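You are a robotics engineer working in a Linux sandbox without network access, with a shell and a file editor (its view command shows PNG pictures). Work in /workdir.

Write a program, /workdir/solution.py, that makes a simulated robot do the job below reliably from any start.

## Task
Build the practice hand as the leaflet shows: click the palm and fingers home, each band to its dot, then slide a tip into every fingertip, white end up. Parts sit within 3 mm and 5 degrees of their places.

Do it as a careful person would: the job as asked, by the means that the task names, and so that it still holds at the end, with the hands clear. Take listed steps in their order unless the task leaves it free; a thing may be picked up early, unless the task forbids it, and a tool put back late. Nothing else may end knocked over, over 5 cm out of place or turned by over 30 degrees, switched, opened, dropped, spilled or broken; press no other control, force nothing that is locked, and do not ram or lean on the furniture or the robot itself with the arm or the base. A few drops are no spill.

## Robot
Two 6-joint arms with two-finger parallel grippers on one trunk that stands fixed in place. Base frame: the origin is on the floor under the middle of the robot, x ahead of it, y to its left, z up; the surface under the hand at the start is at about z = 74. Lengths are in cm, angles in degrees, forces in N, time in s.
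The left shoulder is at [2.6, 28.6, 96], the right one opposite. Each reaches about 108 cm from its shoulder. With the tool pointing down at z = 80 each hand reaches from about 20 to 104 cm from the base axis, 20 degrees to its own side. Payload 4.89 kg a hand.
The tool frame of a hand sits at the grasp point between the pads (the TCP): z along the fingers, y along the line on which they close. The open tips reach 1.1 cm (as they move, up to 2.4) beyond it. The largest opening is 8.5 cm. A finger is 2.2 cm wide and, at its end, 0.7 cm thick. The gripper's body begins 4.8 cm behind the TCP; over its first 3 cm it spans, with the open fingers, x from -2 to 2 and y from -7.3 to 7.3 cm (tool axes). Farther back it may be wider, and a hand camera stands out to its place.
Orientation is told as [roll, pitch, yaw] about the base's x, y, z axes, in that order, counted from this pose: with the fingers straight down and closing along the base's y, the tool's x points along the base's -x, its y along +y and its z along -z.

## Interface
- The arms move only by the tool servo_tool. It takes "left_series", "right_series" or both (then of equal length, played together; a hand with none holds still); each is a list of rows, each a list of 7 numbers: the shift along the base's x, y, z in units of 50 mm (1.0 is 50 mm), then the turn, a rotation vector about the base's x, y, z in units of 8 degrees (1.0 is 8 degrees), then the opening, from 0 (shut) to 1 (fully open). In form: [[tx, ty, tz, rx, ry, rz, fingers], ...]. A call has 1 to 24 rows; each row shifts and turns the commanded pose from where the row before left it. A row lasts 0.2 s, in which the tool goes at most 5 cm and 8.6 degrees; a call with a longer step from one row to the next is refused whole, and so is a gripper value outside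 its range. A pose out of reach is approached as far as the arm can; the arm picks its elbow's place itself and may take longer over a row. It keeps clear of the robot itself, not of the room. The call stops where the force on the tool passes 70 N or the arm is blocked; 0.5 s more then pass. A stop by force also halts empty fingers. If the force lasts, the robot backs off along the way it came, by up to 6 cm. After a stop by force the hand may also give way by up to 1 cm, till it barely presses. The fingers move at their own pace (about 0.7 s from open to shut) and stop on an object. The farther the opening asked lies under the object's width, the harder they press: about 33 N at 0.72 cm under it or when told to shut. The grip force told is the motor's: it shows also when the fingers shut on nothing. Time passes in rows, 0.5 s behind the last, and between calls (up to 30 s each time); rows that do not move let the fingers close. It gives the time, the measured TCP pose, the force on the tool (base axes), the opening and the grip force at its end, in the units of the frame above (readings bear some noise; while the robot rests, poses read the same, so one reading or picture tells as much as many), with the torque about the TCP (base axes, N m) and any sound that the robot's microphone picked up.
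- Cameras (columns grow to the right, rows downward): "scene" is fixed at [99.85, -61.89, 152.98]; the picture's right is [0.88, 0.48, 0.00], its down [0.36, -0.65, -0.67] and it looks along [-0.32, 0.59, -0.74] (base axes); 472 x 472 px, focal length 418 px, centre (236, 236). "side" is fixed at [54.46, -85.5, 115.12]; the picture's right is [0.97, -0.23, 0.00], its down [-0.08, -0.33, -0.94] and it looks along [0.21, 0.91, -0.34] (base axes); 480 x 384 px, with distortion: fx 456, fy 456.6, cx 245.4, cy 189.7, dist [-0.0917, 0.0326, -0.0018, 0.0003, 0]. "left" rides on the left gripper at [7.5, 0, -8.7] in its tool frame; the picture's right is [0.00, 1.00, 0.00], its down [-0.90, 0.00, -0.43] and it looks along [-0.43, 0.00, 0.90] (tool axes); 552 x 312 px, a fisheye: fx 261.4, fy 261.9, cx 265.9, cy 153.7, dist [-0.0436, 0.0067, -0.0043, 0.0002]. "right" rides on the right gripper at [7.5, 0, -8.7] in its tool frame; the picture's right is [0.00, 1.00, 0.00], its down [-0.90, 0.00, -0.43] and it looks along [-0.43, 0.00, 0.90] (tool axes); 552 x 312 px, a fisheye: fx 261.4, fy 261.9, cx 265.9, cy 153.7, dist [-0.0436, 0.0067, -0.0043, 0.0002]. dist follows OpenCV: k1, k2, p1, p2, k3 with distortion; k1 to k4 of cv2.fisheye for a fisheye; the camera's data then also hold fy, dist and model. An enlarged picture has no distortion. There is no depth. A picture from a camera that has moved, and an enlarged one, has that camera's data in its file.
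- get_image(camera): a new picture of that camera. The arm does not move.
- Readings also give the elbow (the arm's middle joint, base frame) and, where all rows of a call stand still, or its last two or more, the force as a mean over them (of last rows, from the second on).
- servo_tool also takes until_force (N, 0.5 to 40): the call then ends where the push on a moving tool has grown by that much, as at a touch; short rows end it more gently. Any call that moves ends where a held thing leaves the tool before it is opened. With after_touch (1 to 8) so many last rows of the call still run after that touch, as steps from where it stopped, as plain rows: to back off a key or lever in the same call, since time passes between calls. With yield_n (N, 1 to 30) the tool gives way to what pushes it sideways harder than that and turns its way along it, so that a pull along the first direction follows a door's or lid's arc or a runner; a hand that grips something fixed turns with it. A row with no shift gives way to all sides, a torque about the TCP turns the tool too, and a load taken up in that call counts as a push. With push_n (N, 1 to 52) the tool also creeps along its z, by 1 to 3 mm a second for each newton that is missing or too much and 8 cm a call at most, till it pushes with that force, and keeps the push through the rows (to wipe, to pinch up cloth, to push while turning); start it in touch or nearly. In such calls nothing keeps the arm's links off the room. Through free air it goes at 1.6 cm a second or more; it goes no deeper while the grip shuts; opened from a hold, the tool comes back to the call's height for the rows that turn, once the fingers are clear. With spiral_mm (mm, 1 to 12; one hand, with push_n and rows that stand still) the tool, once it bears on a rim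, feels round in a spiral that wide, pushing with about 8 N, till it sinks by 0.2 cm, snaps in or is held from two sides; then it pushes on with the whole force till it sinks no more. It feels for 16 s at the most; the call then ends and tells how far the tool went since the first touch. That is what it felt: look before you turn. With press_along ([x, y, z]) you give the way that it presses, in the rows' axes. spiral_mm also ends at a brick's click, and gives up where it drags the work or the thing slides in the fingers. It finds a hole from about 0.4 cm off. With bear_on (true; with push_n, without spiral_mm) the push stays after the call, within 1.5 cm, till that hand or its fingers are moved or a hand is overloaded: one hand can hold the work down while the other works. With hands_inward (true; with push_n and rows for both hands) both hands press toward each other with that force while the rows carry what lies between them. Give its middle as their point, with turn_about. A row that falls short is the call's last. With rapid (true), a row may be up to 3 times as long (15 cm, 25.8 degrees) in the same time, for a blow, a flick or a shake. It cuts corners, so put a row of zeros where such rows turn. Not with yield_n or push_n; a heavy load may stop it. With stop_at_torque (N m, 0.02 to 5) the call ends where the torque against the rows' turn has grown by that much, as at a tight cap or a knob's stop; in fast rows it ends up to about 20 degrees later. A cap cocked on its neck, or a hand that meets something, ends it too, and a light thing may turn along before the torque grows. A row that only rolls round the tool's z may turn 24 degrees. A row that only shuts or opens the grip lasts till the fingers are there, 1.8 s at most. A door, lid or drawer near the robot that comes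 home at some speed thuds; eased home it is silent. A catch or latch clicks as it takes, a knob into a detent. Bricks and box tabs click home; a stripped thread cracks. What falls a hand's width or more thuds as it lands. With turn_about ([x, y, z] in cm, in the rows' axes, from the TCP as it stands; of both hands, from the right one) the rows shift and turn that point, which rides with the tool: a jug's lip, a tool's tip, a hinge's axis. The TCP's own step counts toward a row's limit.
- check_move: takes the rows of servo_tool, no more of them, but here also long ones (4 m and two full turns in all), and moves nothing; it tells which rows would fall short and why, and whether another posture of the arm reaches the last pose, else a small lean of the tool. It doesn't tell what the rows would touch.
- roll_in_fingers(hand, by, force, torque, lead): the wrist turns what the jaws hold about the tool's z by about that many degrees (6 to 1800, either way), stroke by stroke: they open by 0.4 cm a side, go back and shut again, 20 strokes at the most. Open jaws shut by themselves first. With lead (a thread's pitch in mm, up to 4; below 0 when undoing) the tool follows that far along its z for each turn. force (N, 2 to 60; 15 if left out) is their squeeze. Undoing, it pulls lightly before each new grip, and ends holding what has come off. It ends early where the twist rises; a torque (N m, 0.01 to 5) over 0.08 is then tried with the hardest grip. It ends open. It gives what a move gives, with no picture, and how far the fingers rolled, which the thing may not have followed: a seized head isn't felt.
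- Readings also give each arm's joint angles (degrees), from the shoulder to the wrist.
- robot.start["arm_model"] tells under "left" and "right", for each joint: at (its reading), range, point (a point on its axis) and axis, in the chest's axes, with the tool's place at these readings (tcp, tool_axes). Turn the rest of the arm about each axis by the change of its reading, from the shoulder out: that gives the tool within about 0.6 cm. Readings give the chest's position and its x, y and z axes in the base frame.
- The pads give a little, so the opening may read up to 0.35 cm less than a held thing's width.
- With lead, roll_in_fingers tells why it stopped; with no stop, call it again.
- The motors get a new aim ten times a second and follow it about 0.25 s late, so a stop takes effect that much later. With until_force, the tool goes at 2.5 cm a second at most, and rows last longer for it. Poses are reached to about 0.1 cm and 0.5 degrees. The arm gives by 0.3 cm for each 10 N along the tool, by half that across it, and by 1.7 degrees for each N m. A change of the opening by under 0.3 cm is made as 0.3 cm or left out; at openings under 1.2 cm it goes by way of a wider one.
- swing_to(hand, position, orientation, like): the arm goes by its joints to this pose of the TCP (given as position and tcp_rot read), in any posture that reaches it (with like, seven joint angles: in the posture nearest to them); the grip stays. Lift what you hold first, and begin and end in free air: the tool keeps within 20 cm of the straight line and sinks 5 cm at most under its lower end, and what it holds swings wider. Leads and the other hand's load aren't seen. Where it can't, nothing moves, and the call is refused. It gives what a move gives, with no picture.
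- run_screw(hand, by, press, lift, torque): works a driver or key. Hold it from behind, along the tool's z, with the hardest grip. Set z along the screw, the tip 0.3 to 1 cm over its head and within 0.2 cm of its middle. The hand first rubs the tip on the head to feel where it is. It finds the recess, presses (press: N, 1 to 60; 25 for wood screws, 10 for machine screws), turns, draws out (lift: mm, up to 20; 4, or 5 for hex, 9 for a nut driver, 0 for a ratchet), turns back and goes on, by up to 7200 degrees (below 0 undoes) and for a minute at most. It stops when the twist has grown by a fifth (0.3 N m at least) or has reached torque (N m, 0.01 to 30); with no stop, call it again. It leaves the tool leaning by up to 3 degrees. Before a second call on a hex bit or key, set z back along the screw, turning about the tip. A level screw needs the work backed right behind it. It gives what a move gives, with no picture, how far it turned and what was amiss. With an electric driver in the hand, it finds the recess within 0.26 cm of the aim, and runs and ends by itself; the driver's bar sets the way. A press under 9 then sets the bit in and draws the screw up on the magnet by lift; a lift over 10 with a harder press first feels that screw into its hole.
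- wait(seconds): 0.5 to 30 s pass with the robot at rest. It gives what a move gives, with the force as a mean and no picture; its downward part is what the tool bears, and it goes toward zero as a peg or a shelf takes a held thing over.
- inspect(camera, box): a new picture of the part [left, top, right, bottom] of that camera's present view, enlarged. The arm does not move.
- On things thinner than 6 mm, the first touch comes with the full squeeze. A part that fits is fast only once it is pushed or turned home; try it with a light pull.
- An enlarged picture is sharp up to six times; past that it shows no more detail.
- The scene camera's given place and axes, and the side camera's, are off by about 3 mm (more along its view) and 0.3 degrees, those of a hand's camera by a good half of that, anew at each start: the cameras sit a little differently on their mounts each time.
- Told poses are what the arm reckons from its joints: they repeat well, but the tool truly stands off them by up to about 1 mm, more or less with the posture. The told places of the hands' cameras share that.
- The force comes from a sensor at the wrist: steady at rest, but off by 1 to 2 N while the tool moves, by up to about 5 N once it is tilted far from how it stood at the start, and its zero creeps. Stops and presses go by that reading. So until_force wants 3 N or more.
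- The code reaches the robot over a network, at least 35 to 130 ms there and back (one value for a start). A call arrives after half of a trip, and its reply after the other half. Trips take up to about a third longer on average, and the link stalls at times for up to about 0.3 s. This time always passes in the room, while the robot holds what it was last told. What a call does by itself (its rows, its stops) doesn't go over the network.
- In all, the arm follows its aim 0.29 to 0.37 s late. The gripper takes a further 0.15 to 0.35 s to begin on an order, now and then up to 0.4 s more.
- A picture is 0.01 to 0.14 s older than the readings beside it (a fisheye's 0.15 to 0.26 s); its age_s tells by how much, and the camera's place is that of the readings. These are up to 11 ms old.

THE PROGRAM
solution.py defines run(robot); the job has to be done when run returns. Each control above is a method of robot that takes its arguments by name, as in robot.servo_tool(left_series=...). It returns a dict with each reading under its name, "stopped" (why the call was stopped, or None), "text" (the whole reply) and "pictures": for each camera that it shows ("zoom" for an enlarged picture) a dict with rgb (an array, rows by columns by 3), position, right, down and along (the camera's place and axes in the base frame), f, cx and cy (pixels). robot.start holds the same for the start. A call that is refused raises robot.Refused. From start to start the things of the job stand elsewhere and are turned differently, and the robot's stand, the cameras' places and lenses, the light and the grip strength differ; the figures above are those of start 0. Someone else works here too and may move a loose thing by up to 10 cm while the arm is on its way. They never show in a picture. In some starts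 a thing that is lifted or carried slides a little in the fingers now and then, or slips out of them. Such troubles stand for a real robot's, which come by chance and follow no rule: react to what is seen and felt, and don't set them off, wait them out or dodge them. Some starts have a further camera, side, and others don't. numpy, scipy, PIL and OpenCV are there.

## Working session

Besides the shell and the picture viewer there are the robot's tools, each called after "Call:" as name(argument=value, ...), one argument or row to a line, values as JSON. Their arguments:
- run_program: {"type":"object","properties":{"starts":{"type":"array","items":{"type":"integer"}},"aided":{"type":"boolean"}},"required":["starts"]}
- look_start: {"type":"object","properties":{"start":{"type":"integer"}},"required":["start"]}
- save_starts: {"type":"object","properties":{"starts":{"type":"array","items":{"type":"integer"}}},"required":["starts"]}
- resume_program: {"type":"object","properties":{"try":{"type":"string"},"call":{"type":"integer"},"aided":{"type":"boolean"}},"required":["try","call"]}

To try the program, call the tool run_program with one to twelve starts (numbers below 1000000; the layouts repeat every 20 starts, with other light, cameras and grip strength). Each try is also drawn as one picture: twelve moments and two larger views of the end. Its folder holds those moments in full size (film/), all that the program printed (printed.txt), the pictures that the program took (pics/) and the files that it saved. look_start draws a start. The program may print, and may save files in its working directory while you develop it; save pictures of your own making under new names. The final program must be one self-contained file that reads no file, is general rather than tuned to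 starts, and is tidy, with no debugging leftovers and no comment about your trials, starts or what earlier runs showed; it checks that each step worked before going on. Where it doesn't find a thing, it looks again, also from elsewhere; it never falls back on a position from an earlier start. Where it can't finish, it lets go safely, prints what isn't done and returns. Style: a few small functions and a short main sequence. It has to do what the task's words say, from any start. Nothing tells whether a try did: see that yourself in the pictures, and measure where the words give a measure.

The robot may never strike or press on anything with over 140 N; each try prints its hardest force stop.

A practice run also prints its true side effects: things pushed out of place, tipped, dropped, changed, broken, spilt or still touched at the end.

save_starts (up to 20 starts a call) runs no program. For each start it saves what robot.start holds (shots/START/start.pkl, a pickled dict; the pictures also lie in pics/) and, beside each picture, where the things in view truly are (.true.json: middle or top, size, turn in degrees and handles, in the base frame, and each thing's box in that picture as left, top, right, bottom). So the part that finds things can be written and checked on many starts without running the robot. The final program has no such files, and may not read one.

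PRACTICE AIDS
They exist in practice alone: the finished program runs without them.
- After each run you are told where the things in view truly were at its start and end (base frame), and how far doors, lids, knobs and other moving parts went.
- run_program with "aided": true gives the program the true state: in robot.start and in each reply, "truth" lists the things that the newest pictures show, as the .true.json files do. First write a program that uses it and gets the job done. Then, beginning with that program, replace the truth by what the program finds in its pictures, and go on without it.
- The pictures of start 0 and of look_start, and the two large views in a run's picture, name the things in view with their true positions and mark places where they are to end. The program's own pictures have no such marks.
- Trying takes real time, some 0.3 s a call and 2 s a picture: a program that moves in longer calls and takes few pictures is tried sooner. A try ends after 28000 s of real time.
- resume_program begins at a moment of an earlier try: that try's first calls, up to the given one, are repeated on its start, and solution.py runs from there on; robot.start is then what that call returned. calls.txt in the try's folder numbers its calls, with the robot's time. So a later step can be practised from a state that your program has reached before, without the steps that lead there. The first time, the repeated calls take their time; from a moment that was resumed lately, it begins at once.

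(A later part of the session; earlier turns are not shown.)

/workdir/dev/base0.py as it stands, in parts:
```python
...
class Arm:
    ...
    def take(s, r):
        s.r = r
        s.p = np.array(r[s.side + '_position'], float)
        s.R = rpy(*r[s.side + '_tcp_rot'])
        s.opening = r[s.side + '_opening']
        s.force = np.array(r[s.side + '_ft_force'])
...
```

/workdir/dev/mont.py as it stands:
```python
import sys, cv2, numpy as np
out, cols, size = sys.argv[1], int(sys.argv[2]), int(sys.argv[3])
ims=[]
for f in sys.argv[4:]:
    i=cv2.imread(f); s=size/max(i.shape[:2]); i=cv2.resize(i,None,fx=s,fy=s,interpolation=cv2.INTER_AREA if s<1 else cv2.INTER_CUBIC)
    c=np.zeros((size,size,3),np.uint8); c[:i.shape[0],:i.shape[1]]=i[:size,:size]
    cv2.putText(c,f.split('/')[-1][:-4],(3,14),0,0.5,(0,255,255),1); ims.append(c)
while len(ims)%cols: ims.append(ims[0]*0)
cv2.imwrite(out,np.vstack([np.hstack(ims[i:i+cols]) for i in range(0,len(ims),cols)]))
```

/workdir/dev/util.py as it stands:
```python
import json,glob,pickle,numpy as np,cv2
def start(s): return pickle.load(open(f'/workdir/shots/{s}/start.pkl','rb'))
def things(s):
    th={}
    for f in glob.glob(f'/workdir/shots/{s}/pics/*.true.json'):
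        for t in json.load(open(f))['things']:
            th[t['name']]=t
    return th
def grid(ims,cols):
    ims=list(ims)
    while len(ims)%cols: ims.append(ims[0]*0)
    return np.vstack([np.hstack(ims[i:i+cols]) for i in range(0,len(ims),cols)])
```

View /workdir/v/m.png

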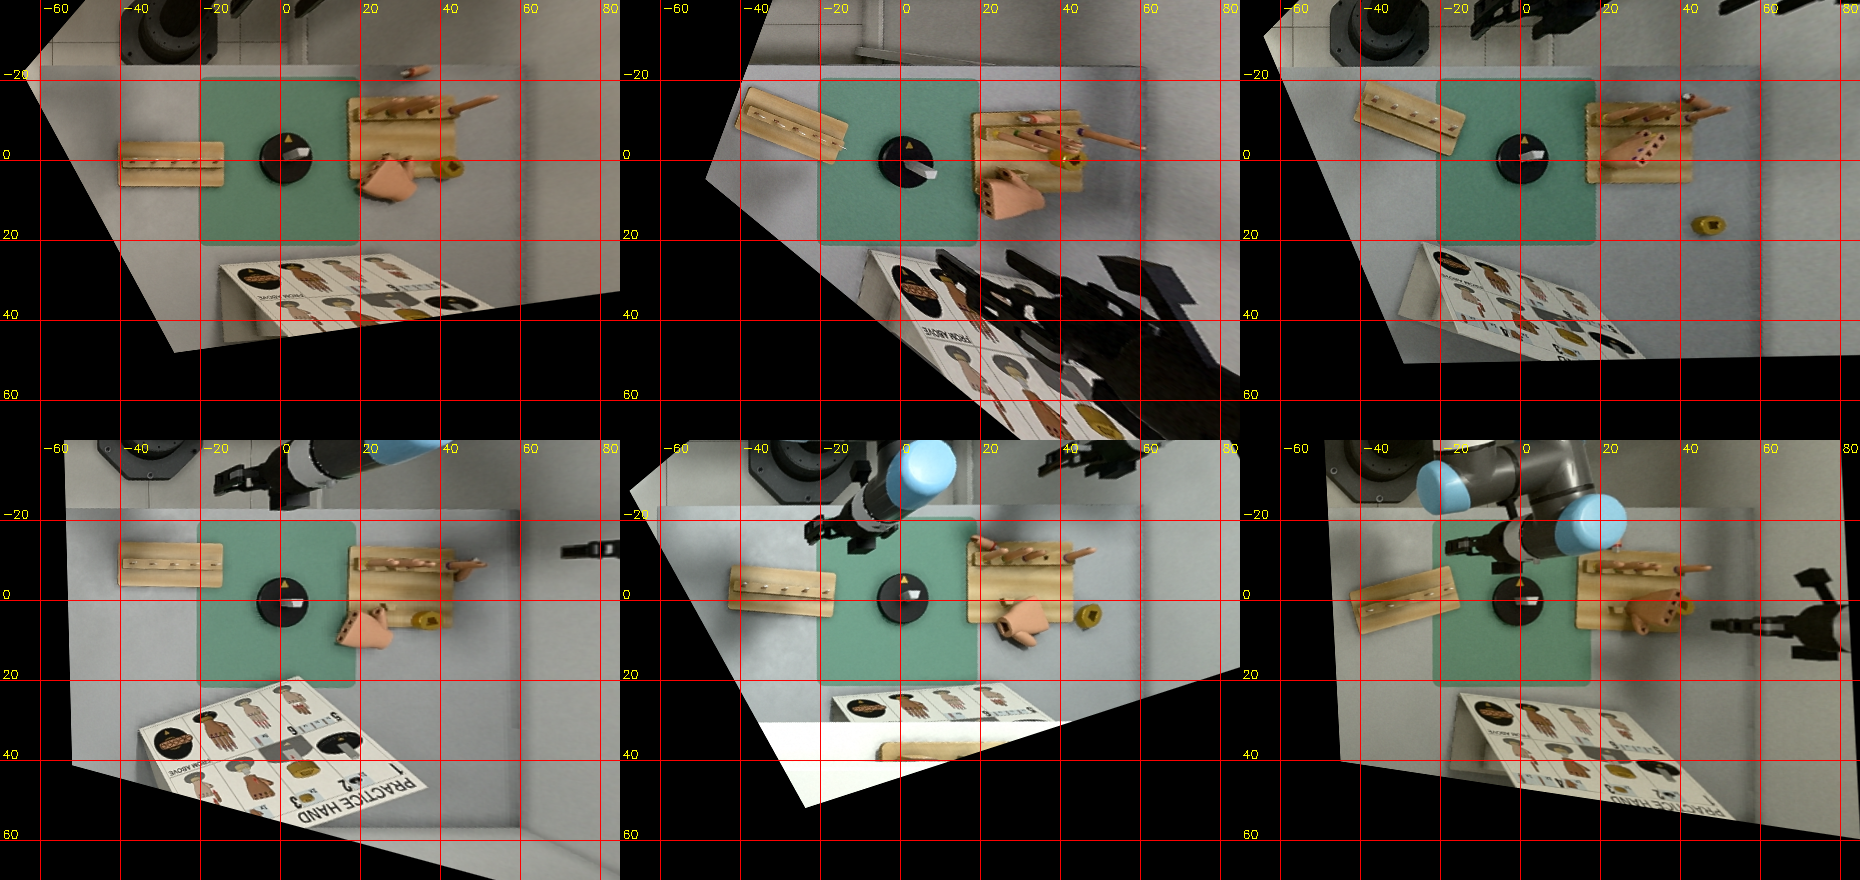

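View /workdir/runs/004_start4/film.png

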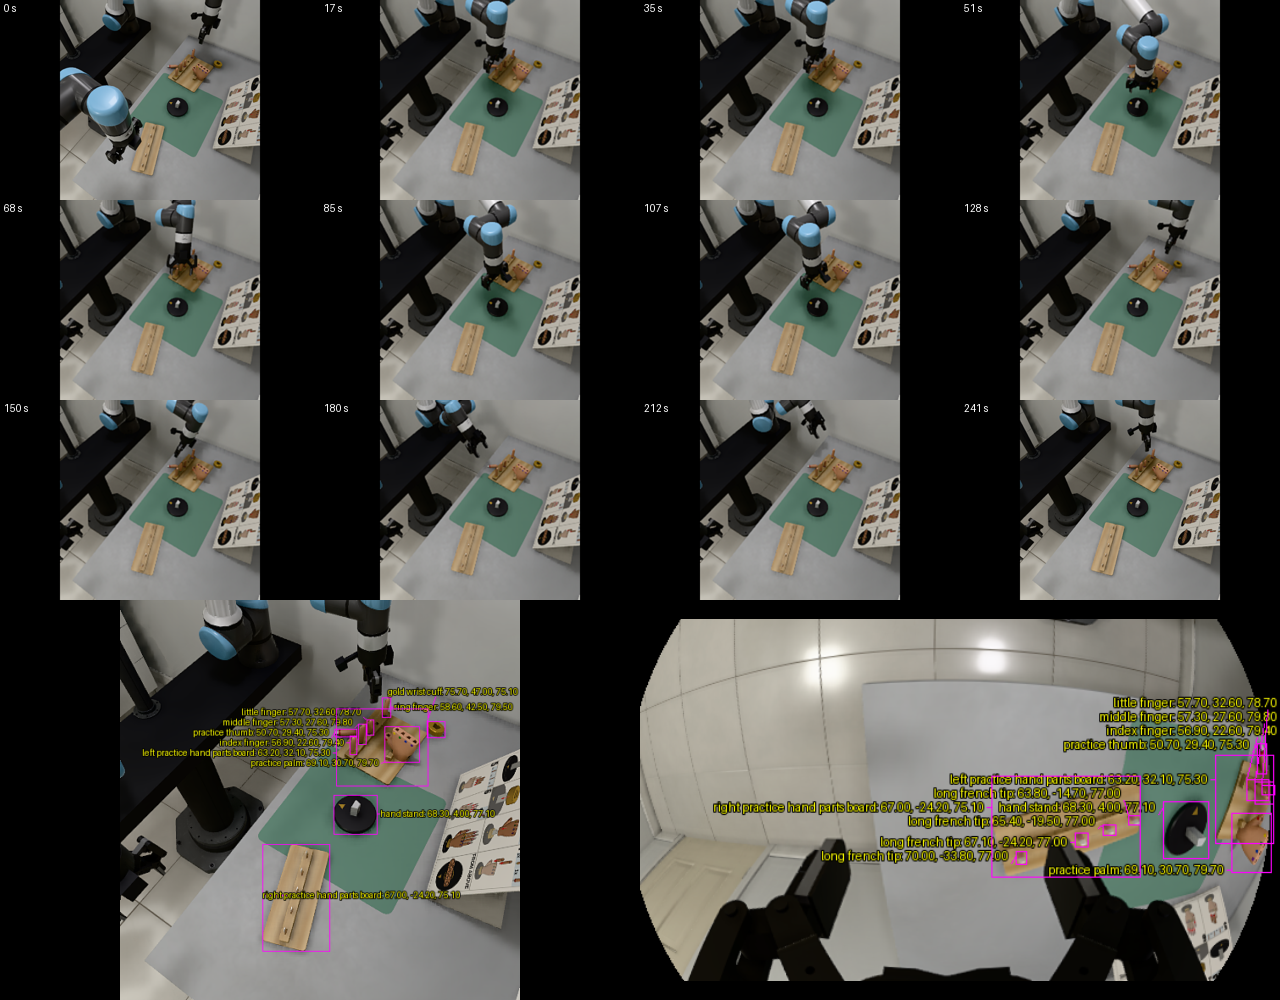

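```bash
cd /workdir/dev; cat > p0_geom.py <<'EOF'
import itertools

import cv2
import numpy as np
from scipy.spatial.transform import Rotation

# ---------------------------------------------------------------- poses (4 x 4, cm)

X, Y, Z = np.eye(3)


def unit(v):
    v = np.asarray(v, float)
    return v / np.maximum(np.linalg.norm(v, axis=-1, keepdims=True), 1e-12)


def pose(rotation, position):
    T = np.eye(4)
    T[:3, :3], T[:3, 3] = rotation, position
    return T


def shift(*v):
    return pose(np.eye(3), np.ravel(v))


def turn(axis, degrees):
    return pose(Rotation.from_rotvec(unit(axis) * np.radians(degrees)).as_matrix(), 0)


def inverse(T):
    return pose(T[:3, :3].T, -T[:3, :3].T @ T[:3, 3])


def apply(T, points):
    return np.asarray(points, float) @ T[:3, :3].T + T[:3, 3]


def gap(A, B):
    """The shift and the turn (a rotation vector in degrees) that lead from pose A to pose B."""
    return B[:3, 3] - A[:3, 3], Rotation.from_matrix(B[:3, :3] @ A[:3, :3].T).as_rotvec(degrees=True)


def nudge(T, step, spin):
    """Pose T shifted, and turned about its own origin, in base axes."""
    return pose(Rotation.from_rotvec(spin, degrees=True).as_matrix() @ T[:3, :3], T[:3, 3] + step)


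def size(v):
    return float(np.linalg.norm(v))


def heading(v):
    return float(np.degrees(np.arctan2(v[1], v[0])))


def angle(a, b):
    return float(np.degrees(np.arccos(np.clip(unit(a) @ unit(b), -1, 1))))


DOWN = turn(Y, 180)

EOF
cat > p1_shape.py <<'EOF'

# ---------------------------------------------------------------- shapes


def oval(rx, ry, z, x=0.0, y=0.0, power=2.0, corners=32):
    a = np.arange(corners) * 2 * np.pi / corners
    c, s = np.cos(a), np.sin(a)
    return np.c_[x + rx * np.sign(c) * abs(c) ** (2 / power), y + ry * np.sign(s) * abs(s) ** (2 / power),
                 np.full(corners, z)]


def key(outline, z, grow=0.0, x=0.0, y=0.0):
    """The trapezoid of a keyed peg or socket; its wide side faces the front (-x)."""
    front, back, depth = outline
    slope = (front - back) / 2 / depth
    wide = front / 2 + grow * (np.hypot(1, slope) + slope)
    narrow = back / 2 + grow * (np.hypot(1, slope) - slope)
    d = depth / 2 + grow
    return np.array([[-d, wide, z], [-d, -wide, z], [d, -narrow, z], [d, narrow, z]]) + [x, y, 0]


class Shape:
    """Solids, each a stack of rings, and marks on them, each a closed line with the way it faces."""

    def __init__(self, solids, marks=()):
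        edges, triangles = [], []
        for rings in solids:
            rings = np.array(rings, float)
            ends = [np.broadcast_to(r.mean(0), r.shape)[None] for r in (rings[0], rings[-1])]
            a = np.concatenate([ends[0], rings, ends[1]])
            b = np.roll(a, -1, 1)
            normals = unit(np.cross(b[1:] - a[:-1], a[1:] - b[:-1]))
            edges.append(np.stack([a[1:-1], b[1:-1], normals[:-1], normals[1:]], 2).reshape(-1, 4, 3))
            edges.append(np.stack([a[1:-2], a[2:-1], normals[1:-1], np.roll(normals, 1, 1)[1:-1]], 2).reshape(-1, 4, 3))
            triangles.append(np.stack([a[:-1], b[:-1], b[1:]], 2)[1:].reshape(-1, 3, 3))
            triangles.append(np.stack([a[:-1], b[1:], a[1:]], 2)[:-1].reshape(-1, 3, 3))
        count = sum(map(len, edges))
        for line, facing in marks:
            facing = np.broadcast_to(unit(facing), line.shape)
            edges.append(np.stack([line, np.roll(line, -1, 0), facing, facing], 1))
        self.edges, self.triangles = np.concatenate(edges), np.concatenate(triangles)
        self.marked = np.arange(len(self.edges)) >= count
        self.sharp = self.marked | ((self.edges[:, 2] * self.edges[:, 3]).sum(1) < 0.8)
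        self.points = np.unique(self.triangles.reshape(-1, 3).round(3), axis=0)
        self.middle = (self.points.min(0) + self.points.max(0)) / 2
        self.radius = np.linalg.norm(self.points - self.middle, axis=1).max()

    def hides(self, eye, points, slack):
        """Which of the points lie behind this shape by more than their slack, seen from the eye."""
        a, b, c = (self.triangles - eye).transpose(1, 0, 2)
        normal = np.cross(b - a, c - a)
        front = (normal * a).sum(1) < -1e-9
        a, b, c, normal = a[front], b[front], c[front], normal[front]
        rays = unit(points - eye)
        inside = (rays @ np.cross(a, b).T <= 0) & (rays @ np.cross(b, c).T <= 0) & (rays @ np.cross(c, a).T <= 0)
        i, j = np.nonzero(inside)
        depth = (normal[j] * a[j]).sum(1) / np.minimum((normal[j] * rays[i]).sum(1), -1e-12)
        behind = depth < (np.linalg.norm(points - eye, axis=1) - slack)[i]
        return np.isin(np.arange(len(points)), i[behind])

EOF
cat > fitdev.py <<'EOF'
"""bundle adjustment with free shape parameters (development only)"""
exec(open('/workdir/dev/p0_geom.py').read()); exec(open('/workdir/dev/p1_shape.py').read())
import pickle
from util import grid
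class View:
    def __init__(s, path):
        d = pickle.load(open(path, 'rb')) if isinstance(path,str) else path; s.d = d; s.name=path.split('/')[-1][:-4] if isinstance(path,str) else ''
        s.rgb = d['rgb']; s.img = cv2.GaussianBlur(d['rgb'].astype(np.float32), (0, 0), 0.8)
        Rm = Rotation.from_matrix(np.array([d['right'], d['down'], d['along']]).T).as_matrix()
        s.told = pose(Rm, d['position']); s.T = s.told; s.f = d['f']; s.c = np.array([d['cx'], d['cy']]) - .5
    def project(s, P):
        q = apply(inverse(s.T), P); return q[..., :2] / q[..., 2:] * s.f + s.c
    def ray(s, uv):
        uv=np.atleast_2d(np.array(uv,float)); return unit(np.c_[(uv-s.c)/s.f,np.ones(len(uv))]@s.T[:3,:3].T)
    def onz(s,uv,z):
        r=s.ray(uv); return s.T[:3,3]+r*((z-s.T[2,3])/r[:,2])[:,None]
def samples(shape, T, v, spacing=5, others=()):
    eye = apply(inverse(T), v.T[:3, 3]); E = shape.edges
    to = unit(eye - E[:, 0]); f1, f2 = (E[:, 2] * to).sum(1), (E[:, 3] * to).sum(1)
    idx = np.nonzero((f1 * f2 < 0) | (shape.sharp & (np.maximum(f1, f2) > 0.15)))[0]
    a, b = v.project(apply(T, E[idx, 0])), v.project(apply(T, E[idx, 1]))
    L = np.linalg.norm(b - a, axis=1); cum = np.r_[0, np.cumsum(L)]
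    s = np.arange(spacing / 2, cum[-1], spacing); k = np.searchsorted(cum, s, 'right') - 1
    t = (s - cum[k]) / L[k]; e = idx[k]
    P = E[e, 0] + t[:, None] * (E[e, 1] - E[e, 0]); tan = (b - a)[k] / L[k, None]
    uv = v.project(apply(T, P)); h, w = v.rgb.shape[:2]
    ok = (uv[:, 0] > 4) & (uv[:, 1] > 4) & (uv[:, 0] < w - 5) & (uv[:, 1] < h - 5)
    ok &= ~shape.hides(eye, P, np.where(shape.marked[e], .25, .1))
    for sh,To in others:
        ok &= ~sh.hides(apply(inverse(To), v.T[:3,3]), apply(inverse(To)@T,P), .05)
    return e[ok], t[ok], uv[ok], tan[ok]
def search(v, uv, tan, reach):
    nrm = np.c_[-tan[:, 1], tan[:, 0]]; s = np.arange(-reach - 2, reach + 3)
    prof = 0
    for o in (-2, 0, 2):
        g = (uv[:, None] + s[None, :, None] * nrm[:, None] + o * tan[:, None]).astype(np.float32)
        prof = prof + cv2.remap(v.img, g[..., 0], g[..., 1], cv2.INTER_LINEAR, borderMode=cv2.BORDER_REPLICATE) / 3
    g = np.linalg.norm(prof[:, 2:] - prof[:, :-2], axis=2)
    l, m, r = g[:, :-2], g[:, 1:-1], g[:, 2:]
    sc = np.where((m >= l) & (m > r) & (m > 4), np.minimum(m, 25) ** .5 * np.exp(-(s[2:-2] / reach) ** 2 * 1.5), 0)
    k = sc.argmax(1); i = np.arange(len(k)); l, m, r = l[i, k], m[i, k], r[i, k]
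    off = s[2:-2][k] + .5 * (l - r) / np.minimum(l - 2 * m + r, -1e-6)
    return nrm, np.where(sc[i,k]>0,off,0), np.where(sc[i, k] > 0, np.minimum(m, 25) / 25, 0)
def vec(x): return pose(Rotation.from_rotvec(x[3:], degrees=True).as_matrix(), x[:3])
def bundle(build, params, free, T0, views, eye=None, eye_sig=(.3, .3), view_sig=(.03, .03), body_sig=(1,1,1,5,5,5), reaches=(14, 10, 8, 6, 4, 3, 3, 2), psig=.3, verbose=True, voff=None):
    names = list(free); nv = len(views)
    x = np.zeros(12 + 6 * nv + len(names)); eye = np.eye(4) if eye is None else eye
    if voff is not None: x[12:12+6*nv]=np.ravel(voff)
    sig = np.r_[body_sig, [eye_sig[0]] * 3, [eye_sig[1]] * 3, ([view_sig[0]] * 3 + [view_sig[1]] * 3) * nv, [psig] * len(names)]+1e-6
    def P_(x): return {**params, **{n: params[n] + d for n, d in zip(names, x[12 + 6 * nv:])}}
    def place(x):
        for i, v in enumerate(views): v.T = nudge(v.told @ eye @ vec(x[6:12]), x[12 + 6 * i:15 + 6 * i], x[15 + 6 * i:18 + 6 * i])
        return T0 @ vec(x[:6])
    for reach in reaches:
        shape = build(P_(x)); T = place(x); data = []
        for v in views:
            e, t, uv, tan = samples(shape, T, v); n, off, w = search(v, uv, tan, reach)
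            data.append((e, t, uv + n * off[:, None], n, w))
        def res(x, sh):
            T = place(x); E = sh.edges
            return np.concatenate([((v.project(apply(T, E[e, 0] + t[:, None] * (E[e, 1] - E[e, 0]))) - q) * n).sum(1) for v, (e, t, q, n, w) in zip(views, data)])
        w0 = np.concatenate([d[4] for d in data]); r0 = res(x, shape); J = []
        for k in range(len(x)):
            y = x.copy(); y[k] += 1e-3
            J.append((res(y, build(P_(y)) if k >= 12 + 6 * nv else shape) - r0) / 1e-3)
        J = np.array(J).T; dx = np.zeros(len(x))
        for it in range(8):
            r = r0 + J @ dx; w = w0 / (1 + (r / (reach / 4)) ** 2) / 4
            dx = -np.linalg.solve(J.T @ (J * w[:, None]) + np.diag(sig ** -2.), J.T @ (w * r0) + x / sig ** 2)
        x += dx
    shape = build(P_(x)); r = res(x, shape); T = place(x)
    if verbose:
        np.set_printoptions(precision=3, suppress=True, linewidth=150)
        print('med res px', np.median(abs(r[w0 > 0])).round(3), 'found', (w0 > 0).mean().round(2), 'pos', T[:3, 3], 'rot', Rotation.from_matrix(T[:3,:3]).as_euler('xyz',degrees=True), 'eye', x[6:12])
        print({n: round(float(P_(x)[n]), 3) for n in names})
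    return dict(params=P_(x), T=T, eye=eye @ vec(x[6:12]), voff=x[12:12 + 6 * nv].reshape(-1, 6), shape=shape)
def draw(shape, T, v, scale=1.0):
    im = cv2.resize(v.rgb[..., ::-1].copy(),None,fx=scale,fy=scale,interpolation=cv2.INTER_CUBIC if scale>1 else cv2.INTER_AREA)
    for p in samples(shape, T, v, 4/scale)[2]: cv2.circle(im, tuple(np.round(((p+.5)*scale-.5) * 16).astype(int)), 10, (255, 255, 0), -1, cv2.LINE_AA, 4)
    cv2.putText(im,v.name,(3,14),0,0.5,(0,255,255),1)
    return im
EOF
cat > m_stand.py <<'EOF'
from fitdev import *
def build(p):
    K=(p['kf'],p['kb'],p['kd']); H=6.2
    disc=[oval(p['r'],p['r'],0,corners=48),oval(p['r'],p['r'],p['h']-p['c'],corners=48),oval(p['r']-p['c2'],p['r']-p['c2'],p['h'],corners=48)]
    post=[key(K,p['h'],x=p['kx']),key(K,H-p['pc'],x=p['kx']),key(K,H,-p['pg'],x=p['kx'])]
    arrow=np.array([[p['a0'],0,p['h']+p['ah']],[p['a1'],-p['aw'],p['h']+p['ah']],[p['a1'],p['aw'],p['h']+p['ah']]])
    return Shape([disc,post],[(arrow,Z)])
if __name__=='__main__':
    views=[View(f'../runs/004_start4/stand{k}.pkl') for k in range(9)]
    v=View('../runs/003_start1/stand1.pkl'); k=552/480
    print(v.onz(np.array([[143,186],[352,186],[312,320],[185,321]])*k,80.0)-[73.3,9,0]); print(v.onz(np.array([[163,200],[333,200],[301,306],[195,306]])*k,80.2)-[73.3,9,0])
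    v=View('../runs/003_start1/stand0.pkl'); print(v.onz(np.array([[241,47],[210,117],[272,117],[241,30],[49,240],[433,240]])*k,75.4)-[73.3,9,0])
    p=dict(r=6.1,h=1.4,c=.2,c2=.2,kf=2.6,kb=1.6,kd=1.7,kx=0,pc=.25,pg=.18,a0=-5.2,a1=-3.2,aw=.9,ah=0.02)
    T=shift(68.3,4,74)
    cv2.imwrite('../v/m.png',grid([draw(build(p),T,v,.7) for v in views[:8]],4))
EOF
python3 m_stand.py
```

```text
[[-0.80660531 -1.35477925 80.        ]
 [-0.79259788  1.44660823 80.        ]
 [ 1.00177693  0.90202483 80.        ]
 [ 1.00648387 -0.80175565 80.        ]]
[[-0.61378285 -1.078483   80.2       ]
 [-0.60245617  1.18137631 80.2       ]
 [ 0.80510814  0.74928961 80.2       ]
 [ 0.79791334 -0.6607328  80.2       ]]
[[-5.50971401e+00  7.42212171e-02  7.54000000e+01]
 [-3.77692144e+00 -8.34864808e-01  7.54000000e+01]
 [-3.76995308e+00  9.80786959e-01  7.54000000e+01]
 [-5.91429967e+00  7.45233010e-02  7.54000000e+01]
 [-4.42491902e-01 -5.90759229e+00  7.54000000e+01]
 [-3.94828629e-01  6.05157762e+00  7.54000000e+01]]
```

View /workdir/v/m.png

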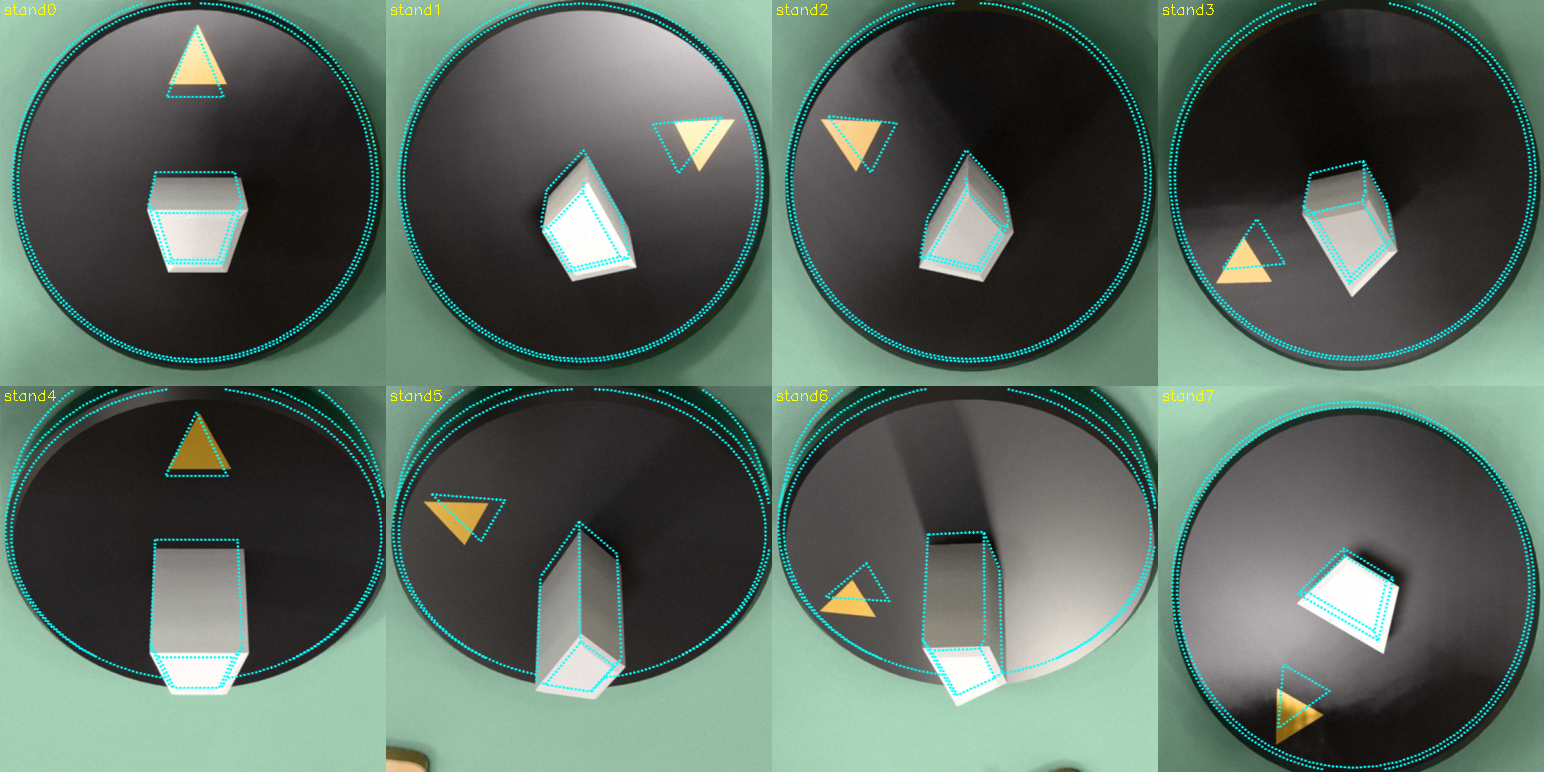

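```bash
cd /workdir/dev; python3 - <<'EOF'
from m_stand import *
views=[View(f'../runs/004_start4/stand{k}.pkl') for k in range(9)]
p=dict(r=6.1,h=1.6,c=.2,c2=.2,kf=2.8,kb=1.7,kd=1.8,kx=0,pc=.3,pg=.2,a0=-5.5,a1=-3.8,aw=.9,ah=0.02)
o=bundle(build,p,[k for k in p if k not in('ah',)],shift(68.3,4,74),views,body_sig=(1,1,.01,.01,.01,3),reaches=(20,14,14,10,10,8,6,4,3,3,2))
print(o['voff'])
pickle.dump(o['eye'],open('eye4L.pkl','wb'))
cv2.imwrite('../v/m.png',grid([draw(o['shape'],o['T'],views[i],1) for i in (0,4,6)],3))
EOF
```

```text
med res px 0.169 found 0.91 pos [68.243  3.997 73.991] rot [-0.001  0.     0.062] eye [-0.046  0.024 -0.721  0.167 -0.119 -0.061]
{'r': 6.341, 'h': 1.372, 'c': -0.001, 'c2': -0.001, 'kf': 2.881, 'kb': 1.718, 'kd': 1.848, 'kx': 0.01, 'pc': 0.302, 'pg': -0.004, 'a0': -5.632, 'a1': -3.887, 'aw': 0.923}
[[-0.024  0.017  0.021  0.003 -0.001  0.003]
 [-0.02   0.008  0.016  0.002  0.005  0.003]
 [-0.018  0.009 -0.032  0.005  0.007 -0.003]
 [-0.005  0.008 -0.027  0.005 -0.002 -0.002]
 [ 0.033  0.013  0.029  0.002 -0.015  0.004]
 [ 0.021 -0.028  0.018 -0.009 -0.009  0.003]
 [-0.043 -0.038 -0.007  0.006  0.008 -0.008]
 [ 0.023  0.026 -0.002  0.005 -0.005 -0.001]
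 [ 0.033 -0.016  0.068 -0.    -0.005 -0.003]]
```

View /workdir/v/m.png

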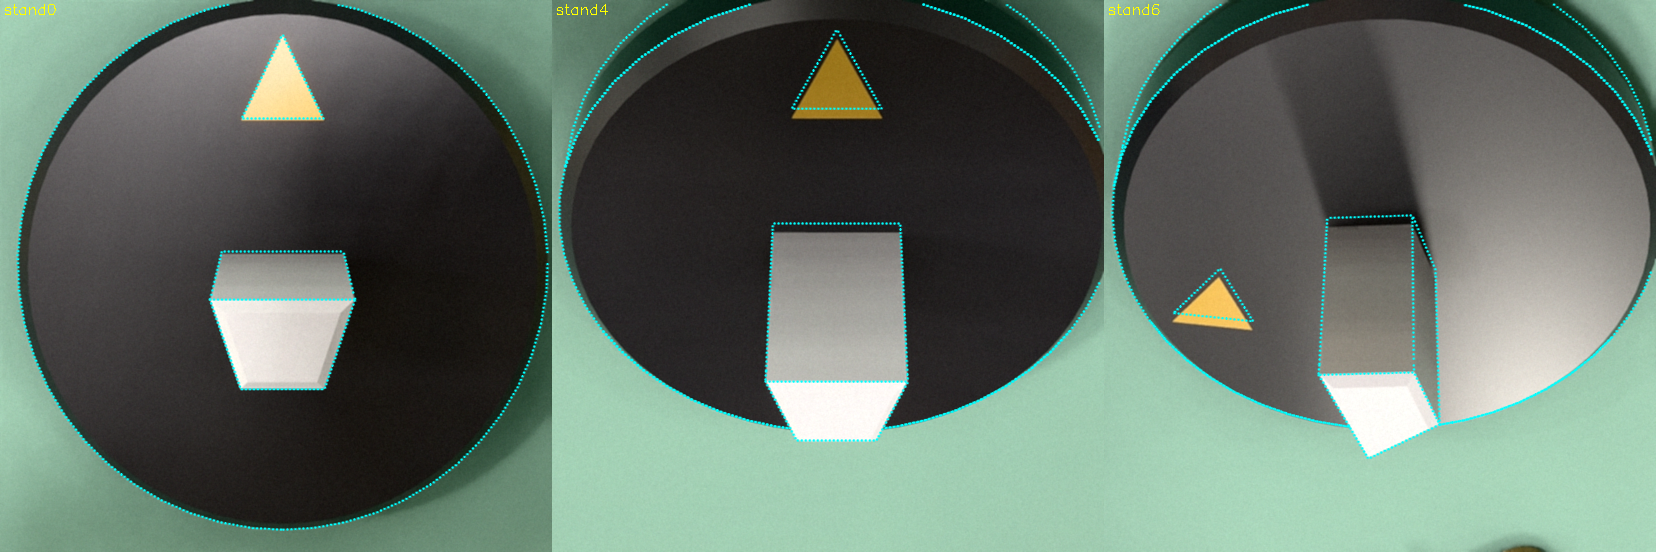

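```bash
cd /workdir/dev; python3 - <<'EOF'
from m_stand import *
views=[View(f'../runs/004_start4/stand{k}.pkl') for k in range(9)]
p=dict(r=6.2,h=1.6,c=.2,c2=.2,kf=2.8,kb=1.7,kd=1.8,kx=0,pc=.2,pg=.2,a0=-5.55,a1=-3.85,aw=.9,ah=0.02)
o=bundle(build,p,[],shift(68.3,4,74),views,body_sig=(1,1,.01,.01,.01,3),reaches=(20,14,10,8,6,4,3))
o=bundle(build,p,[k for k in p],o['T'],views,eye=o['eye'],voff=o['voff'],body_sig=(1,1,.01,.01,.01,3),reaches=(4,4,3,3,3,2,2,2))
print(o['eye'][:3,3]);print(o['voff'][:,:3].T)
pickle.dump(o['eye'],open('eye4L.pkl','wb'))
cv2.imwrite('../v/m.png',grid([draw(o['shape'],o['T'],views[i],1) for i in (0,4,6)],3))
EOF
```

```text
med res px 0.637 found 0.84 pos [68.265  3.978 74.005] rot [ 0.003  0.012 -0.117] eye [-0.036 -0.294 -0.236 -0.246 -0.165  0.077]
{}
med res px 0.13 found 0.96 pos [68.262  3.989 74.005] rot [ 0.003  0.017 -0.037] eye [-0.001  0.161 -0.041  0.369  0.033 -0.099]
{'r': 6.263, 'h': 1.549, 'c': 0.313, 'c2': 0.299, 'kf': 2.848, 'kb': 1.706, 'kd': 1.831, 'kx': 0.007, 'pc': 0.202, 'pg': 0.207, 'a0': -5.57, 'a1': -3.828, 'aw': 0.922, 'ah': 0.022}
[-0.037 -0.133 -0.278]
[[ 0.003  0.006 -0.001  0.002 -0.015  0.009 -0.018 -0.001  0.016]
 [ 0.007  0.009 -0.008 -0.005  0.001  0.005 -0.004  0.003 -0.009]
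 [ 0.019  0.012 -0.033 -0.025  0.025  0.007 -0.025 -0.007  0.028]]
```

View /workdir/v/m.png

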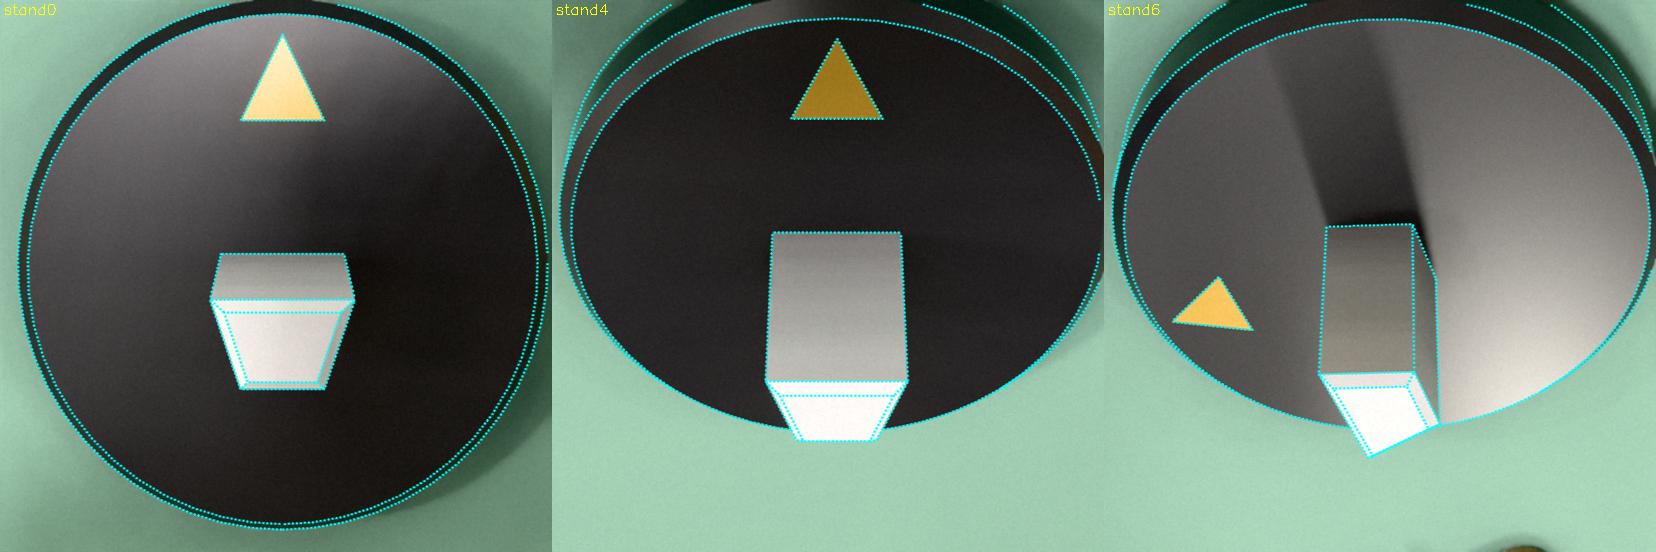

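```bash
cd /workdir/dev; python3 - <<'EOF'
from m_stand import *
views=[View(f'../runs/004_start4/stand{k}.pkl') for k in range(9)]
p=dict(r=6.2,h=1.6,c=.3,c2=.3,kf=2.8,kb=1.68,kd=1.8,kx=0,pc=.2,pg=.2,a0=-5.5,a1=-3.8,aw=.9,ah=0.02)
o=bundle(build,p,[],shift(68.3,4,74),views,body_sig=(1,1,.1,.01,.01,3),reaches=(20,14,10,8,6,4,3,3))
o=bundle(build,p,[k for k in p if k not in ('r',)],o['T'],views,eye=o['eye'],voff=o['voff'],body_sig=(1,1,.1,.01,.01,3),reaches=(4,4,3,3,3,2,2,2))
o=bundle(build,o['params'],[k for k in p if k not in ('r',)],o['T'],views,eye=o['eye'],body_sig=(1,1,.1,.01,.01,3),reaches=(4,4,3,3,3,2,2,2))
print(o['eye'][:3,3],Rotation.from_matrix(o['eye'][:3,:3]).as_rotvec(degrees=True));print(o['voff'][:,:3].T)
pickle.dump(o['eye'],open('eye4L.pkl','wb'))
EOF
cd ../runs/004_start4;  python3 ../../dev/mont.py ../../v/m.png 4 450 cuff0.png cuff1.png thumb?.png index0.png index1.png
```

```text
med res px 0.204 found 0.96 pos [68.269  3.988 73.971] rot [-0.001  0.015 -0.045] eye [-0.042 -0.19  -0.009  0.113 -0.122 -0.008]
{}
med res px 0.132 found 0.96 pos [68.263  3.986 73.979] rot [-0.     0.019 -0.028] eye [ 0.003  0.01  -0.007  0.018 -0.005 -0.022]
{'h': 1.593, 'c': 0.31, 'c2': 0.296, 'kf': 2.82, 'kb': 1.688, 'kd': 1.813, 'kx': 0.006, 'pc': 0.202, 'pg': 0.205, 'a0': -5.514, 'a1': -3.789, 'aw': 0.912, 'ah': 0.023}
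med res px 0.131 found 0.96 pos [68.263  3.986 73.98 ] rot [ 0.     0.024 -0.026] eye [-0.     0.001 -0.001  0.     0.001 -0.003]
{'h': 1.593, 'c': 0.31, 'c2': 0.296, 'kf': 2.82, 'kb': 1.688, 'kd': 1.813, 'kx': 0.006, 'pc': 0.202, 'pg': 0.205, 'a0': -5.514, 'a1': -3.79, 'aw': 0.912, 'ah': 0.022}
[-0.039 -0.18  -0.017] [ 0.131 -0.126 -0.033]
[[ 0.001  0.005 -0.002  0.005 -0.017  0.01  -0.016  0.003  0.011]
 [ 0.005  0.005 -0.007 -0.004 -0.001  0.005 -0.002  0.003 -0.003]
 [ 0.023  0.015 -0.031 -0.021  0.028  0.008 -0.021 -0.003  0.   ]]
```

View /workdir/v/m.png

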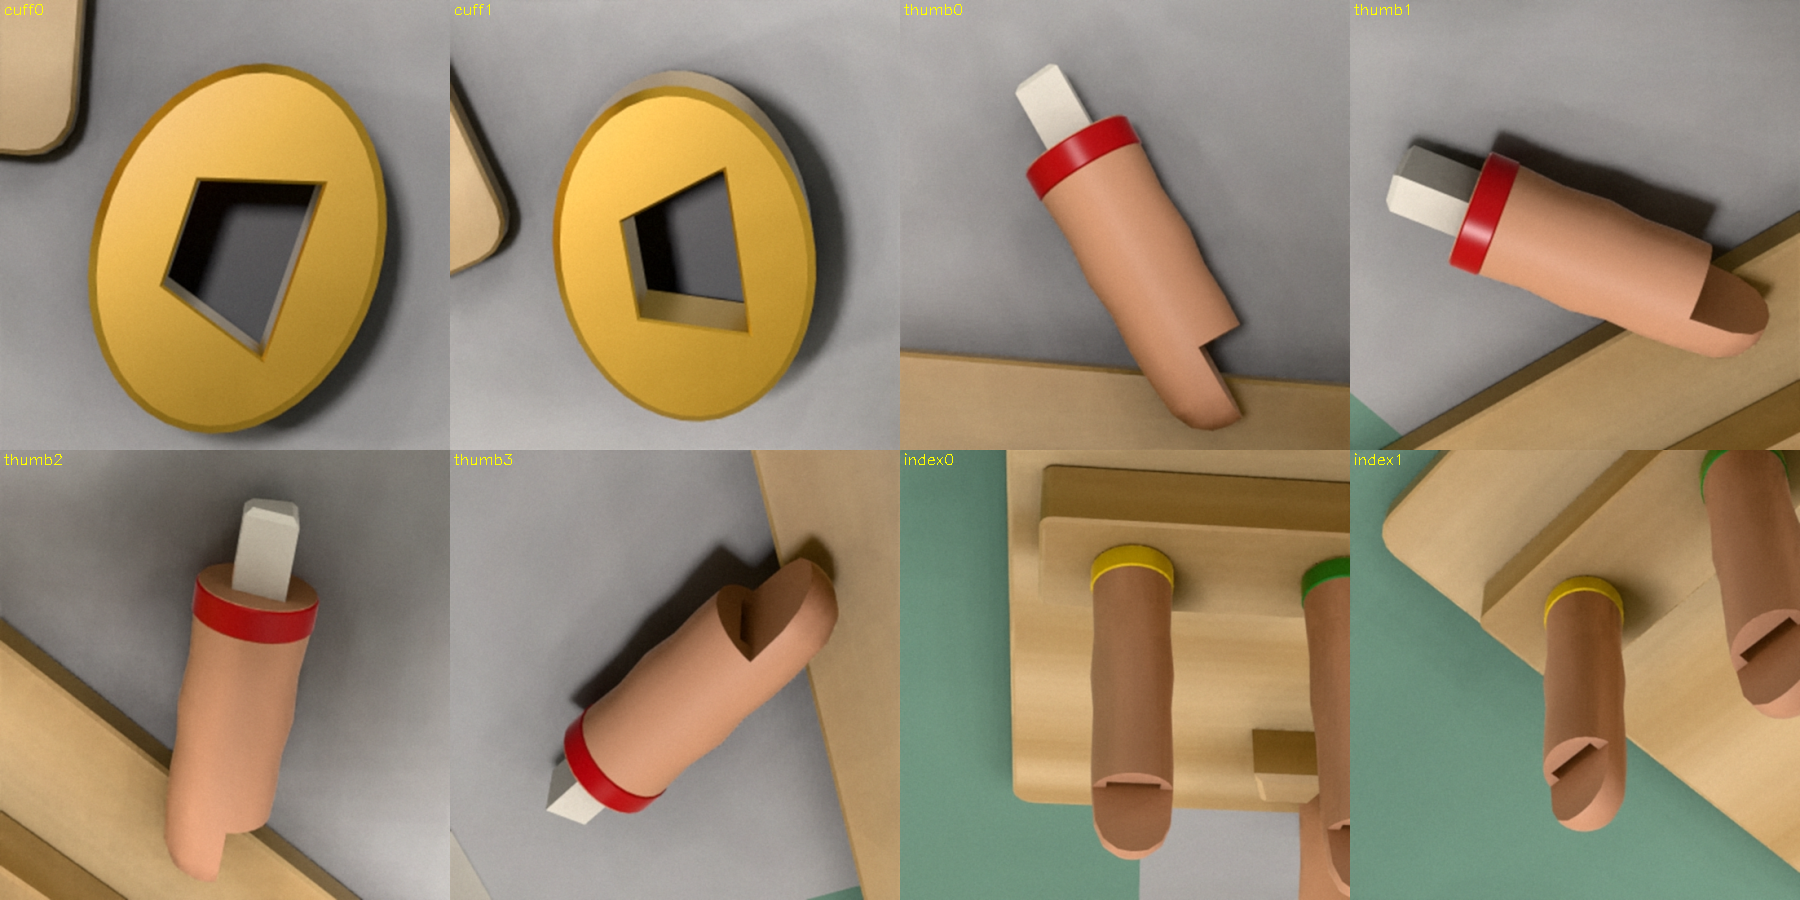

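```bash
cd /workdir/dev; sed -i 's/s.img = cv2.GaussianBlur(d\[.rgb.\].astype(np.float32), (0, 0), 0.8)/s.img = cv2.GaussianBlur(d["rgb"].astype(np.float32), (0, 0), 0.8)/' fitdev.py
cat > m_finger.py <<'EOF'
from fitdev import *
def cut(r,z,bed,flat,x=0):
    A=np.arccos(np.clip(-(bed+x)/r,-1,1)); a=np.r_[np.linspace(-A,A,19),np.linspace(A,2*np.pi-A,13)[1:-1]]
    P=np.c_[x+r*np.cos(a),r*np.sin(a),np.full(len(a),z)]
    if flat: P[:,0]=np.maximum(P[:,0],-bed)
    return P
def build(p):
    L=p['L']; n=L-p['notch']; b=p['bed']
    prof=[(p['band'],p['r1']),(p['z2'],p['r2']),(p['z3'],p['r3']),(p['z4'],p['r4']),(p['z5'],p['r5']),(n,p['r6'])]
    body=[cut(r,z,b,0) for z,r in prof]+[cut(r,z,b,1) for z,r in [(n+.002,p['r6']),(L-p['d1'],p['r7']),(L-p['d2'],p['r8']),(L-p['d3'],p['r9']),(L,p['r10'])]]
    band=[oval(p['rb'],p['rb'],0),oval(p['rb'],p['rb'],p['band'])]
    K=(p['kf'],p['kb'],p['kd']); peg=[key(K,-p['peg'],-p['pg'],x=p['kx']),key(K,p['pc']-p['peg'],x=p['kx']),key(K,0,x=p['kx'])]
    w=p['sw']/2; slot=np.array([[-b,w,n],[-b-p['st'],w,n],[-b-p['st'],-w,n],[-b,-w,n]])
    return Shape([body,band]+([peg] if p.get('usepeg',1) else []),[(slot,Z)])
def frame(o,z,front):
    z=unit(z); x=-unit(front-z*(front@z)); return pose(np.c_[x,np.cross(z,x),z],o)
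EOF
python3 - <<'EOF'
from m_finger import *
eye=pickle.load(open('eye4L.pkl','rb'))
views=[View(f'../runs/004_start4/thumb{k}.pkl') for k in range(4)]
for v in views: v.T=v.told@eye
v=views[0]; k=552/450
pts=np.array([[1083,140],[1225,425],[1240,324],[1199,347],[1035,78],[1028,175],[1126,116],[1242,416]])-[900,0]
Q=v.onz(pts*k,75.2); print(Q)
o=v.onz(np.array([[1077-900,145]])*k,75.0)[0]; t=v.onz(np.array([[1232-900,420]])*k,75.8)[0]
T=frame(o,t-o,Q[2]-Q[3]); print(np.linalg.norm(t-o),size(Q[5]-Q[6]),size(Q[2]-Q[3]),size(Q[3]-Q[7]))
p=dict(L=5.6,notch=1.5,bed=.1,band=.5,rb=1.03,r1=1,z2=1.4,r2=.97,z3=2.2,r3=1,z4=2.9,r4=.95,z5=3.5,r5=.93,r6=.92,d1=.9,r7=.9,d2=.5,r8=.8,d3=.2,r9=.55,r10=.25,kf=1.1,kb=.66,kd=.8,kx=0,peg=1.6,pg=.1,pc=.15,sw=1.16,st=.26)
o=bundle(build,p,[],T,views,eye=eye,eye_sig=(0,0),body_sig=(1,1,1,10,10,20),reaches=(20,14,10,8,6))
o=bundle(build,p,[k for k in p if k not in('L','z2','z3','z4','z5','d1','d2','d3')],o['T'],views,eye=eye,eye_sig=(0,0),reaches=(8,8,6,6,4,4,3,3,2,2),psig=.1)
pickle.dump((o['params'],o['T']),open('thumbfit.pkl','wb'))
cv2.imwrite('../v/m.png',grid([draw(o['shape'],o['T'],v,.85) for v in views],4))
EOF
```

```text
[[48.68674062 28.47999635 75.2       ]
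 [53.8809095  31.08101489 75.2       ]
 [52.00123783 31.3371961  75.2       ]
 [52.4240727  30.58795597 75.2       ]
 [47.60223979 27.63233865 75.2       ]
 [49.30335484 27.48424652 75.2       ]
 [48.26707175 29.25258588 75.2       ]
 [53.71198917 31.3946984  75.2       ]]
5.714780569198766 2.0496113525572817 0.860319761887928 1.51972437536652
med res px 1.17 found 0.96 pos [48.797 28.437 75.456] rot [-81.578  -1.772 -60.166] eye [ 0.  0.  0. -0.  0.  0.]
{}
med res px 0.226 found 0.94 pos [48.799 28.334 75.026] rot [-81.859   2.48  -59.609] eye [ 0.  0.  0. -0.  0.  0.]
{'notch': 1.325, 'bed': 0.171, 'band': 0.561, 'rb': 1.039, 'r1': 1.036, 'r2': 0.978, 'r3': 1.052, 'r4': 0.976, 'r5': 0.994, 'r6': 0.983, 'r7': 0.949, 'r8': 0.898, 'r9': 0.755, 'r10': 0.261, 'kf': 1.103, 'kb': 0.663, 'kd': 0.908, 'kx': 0.001, 'peg': 1.431, 'pg': 0.122, 'pc': 0.125, 'sw': 1.152, 'st': 0.254}
```

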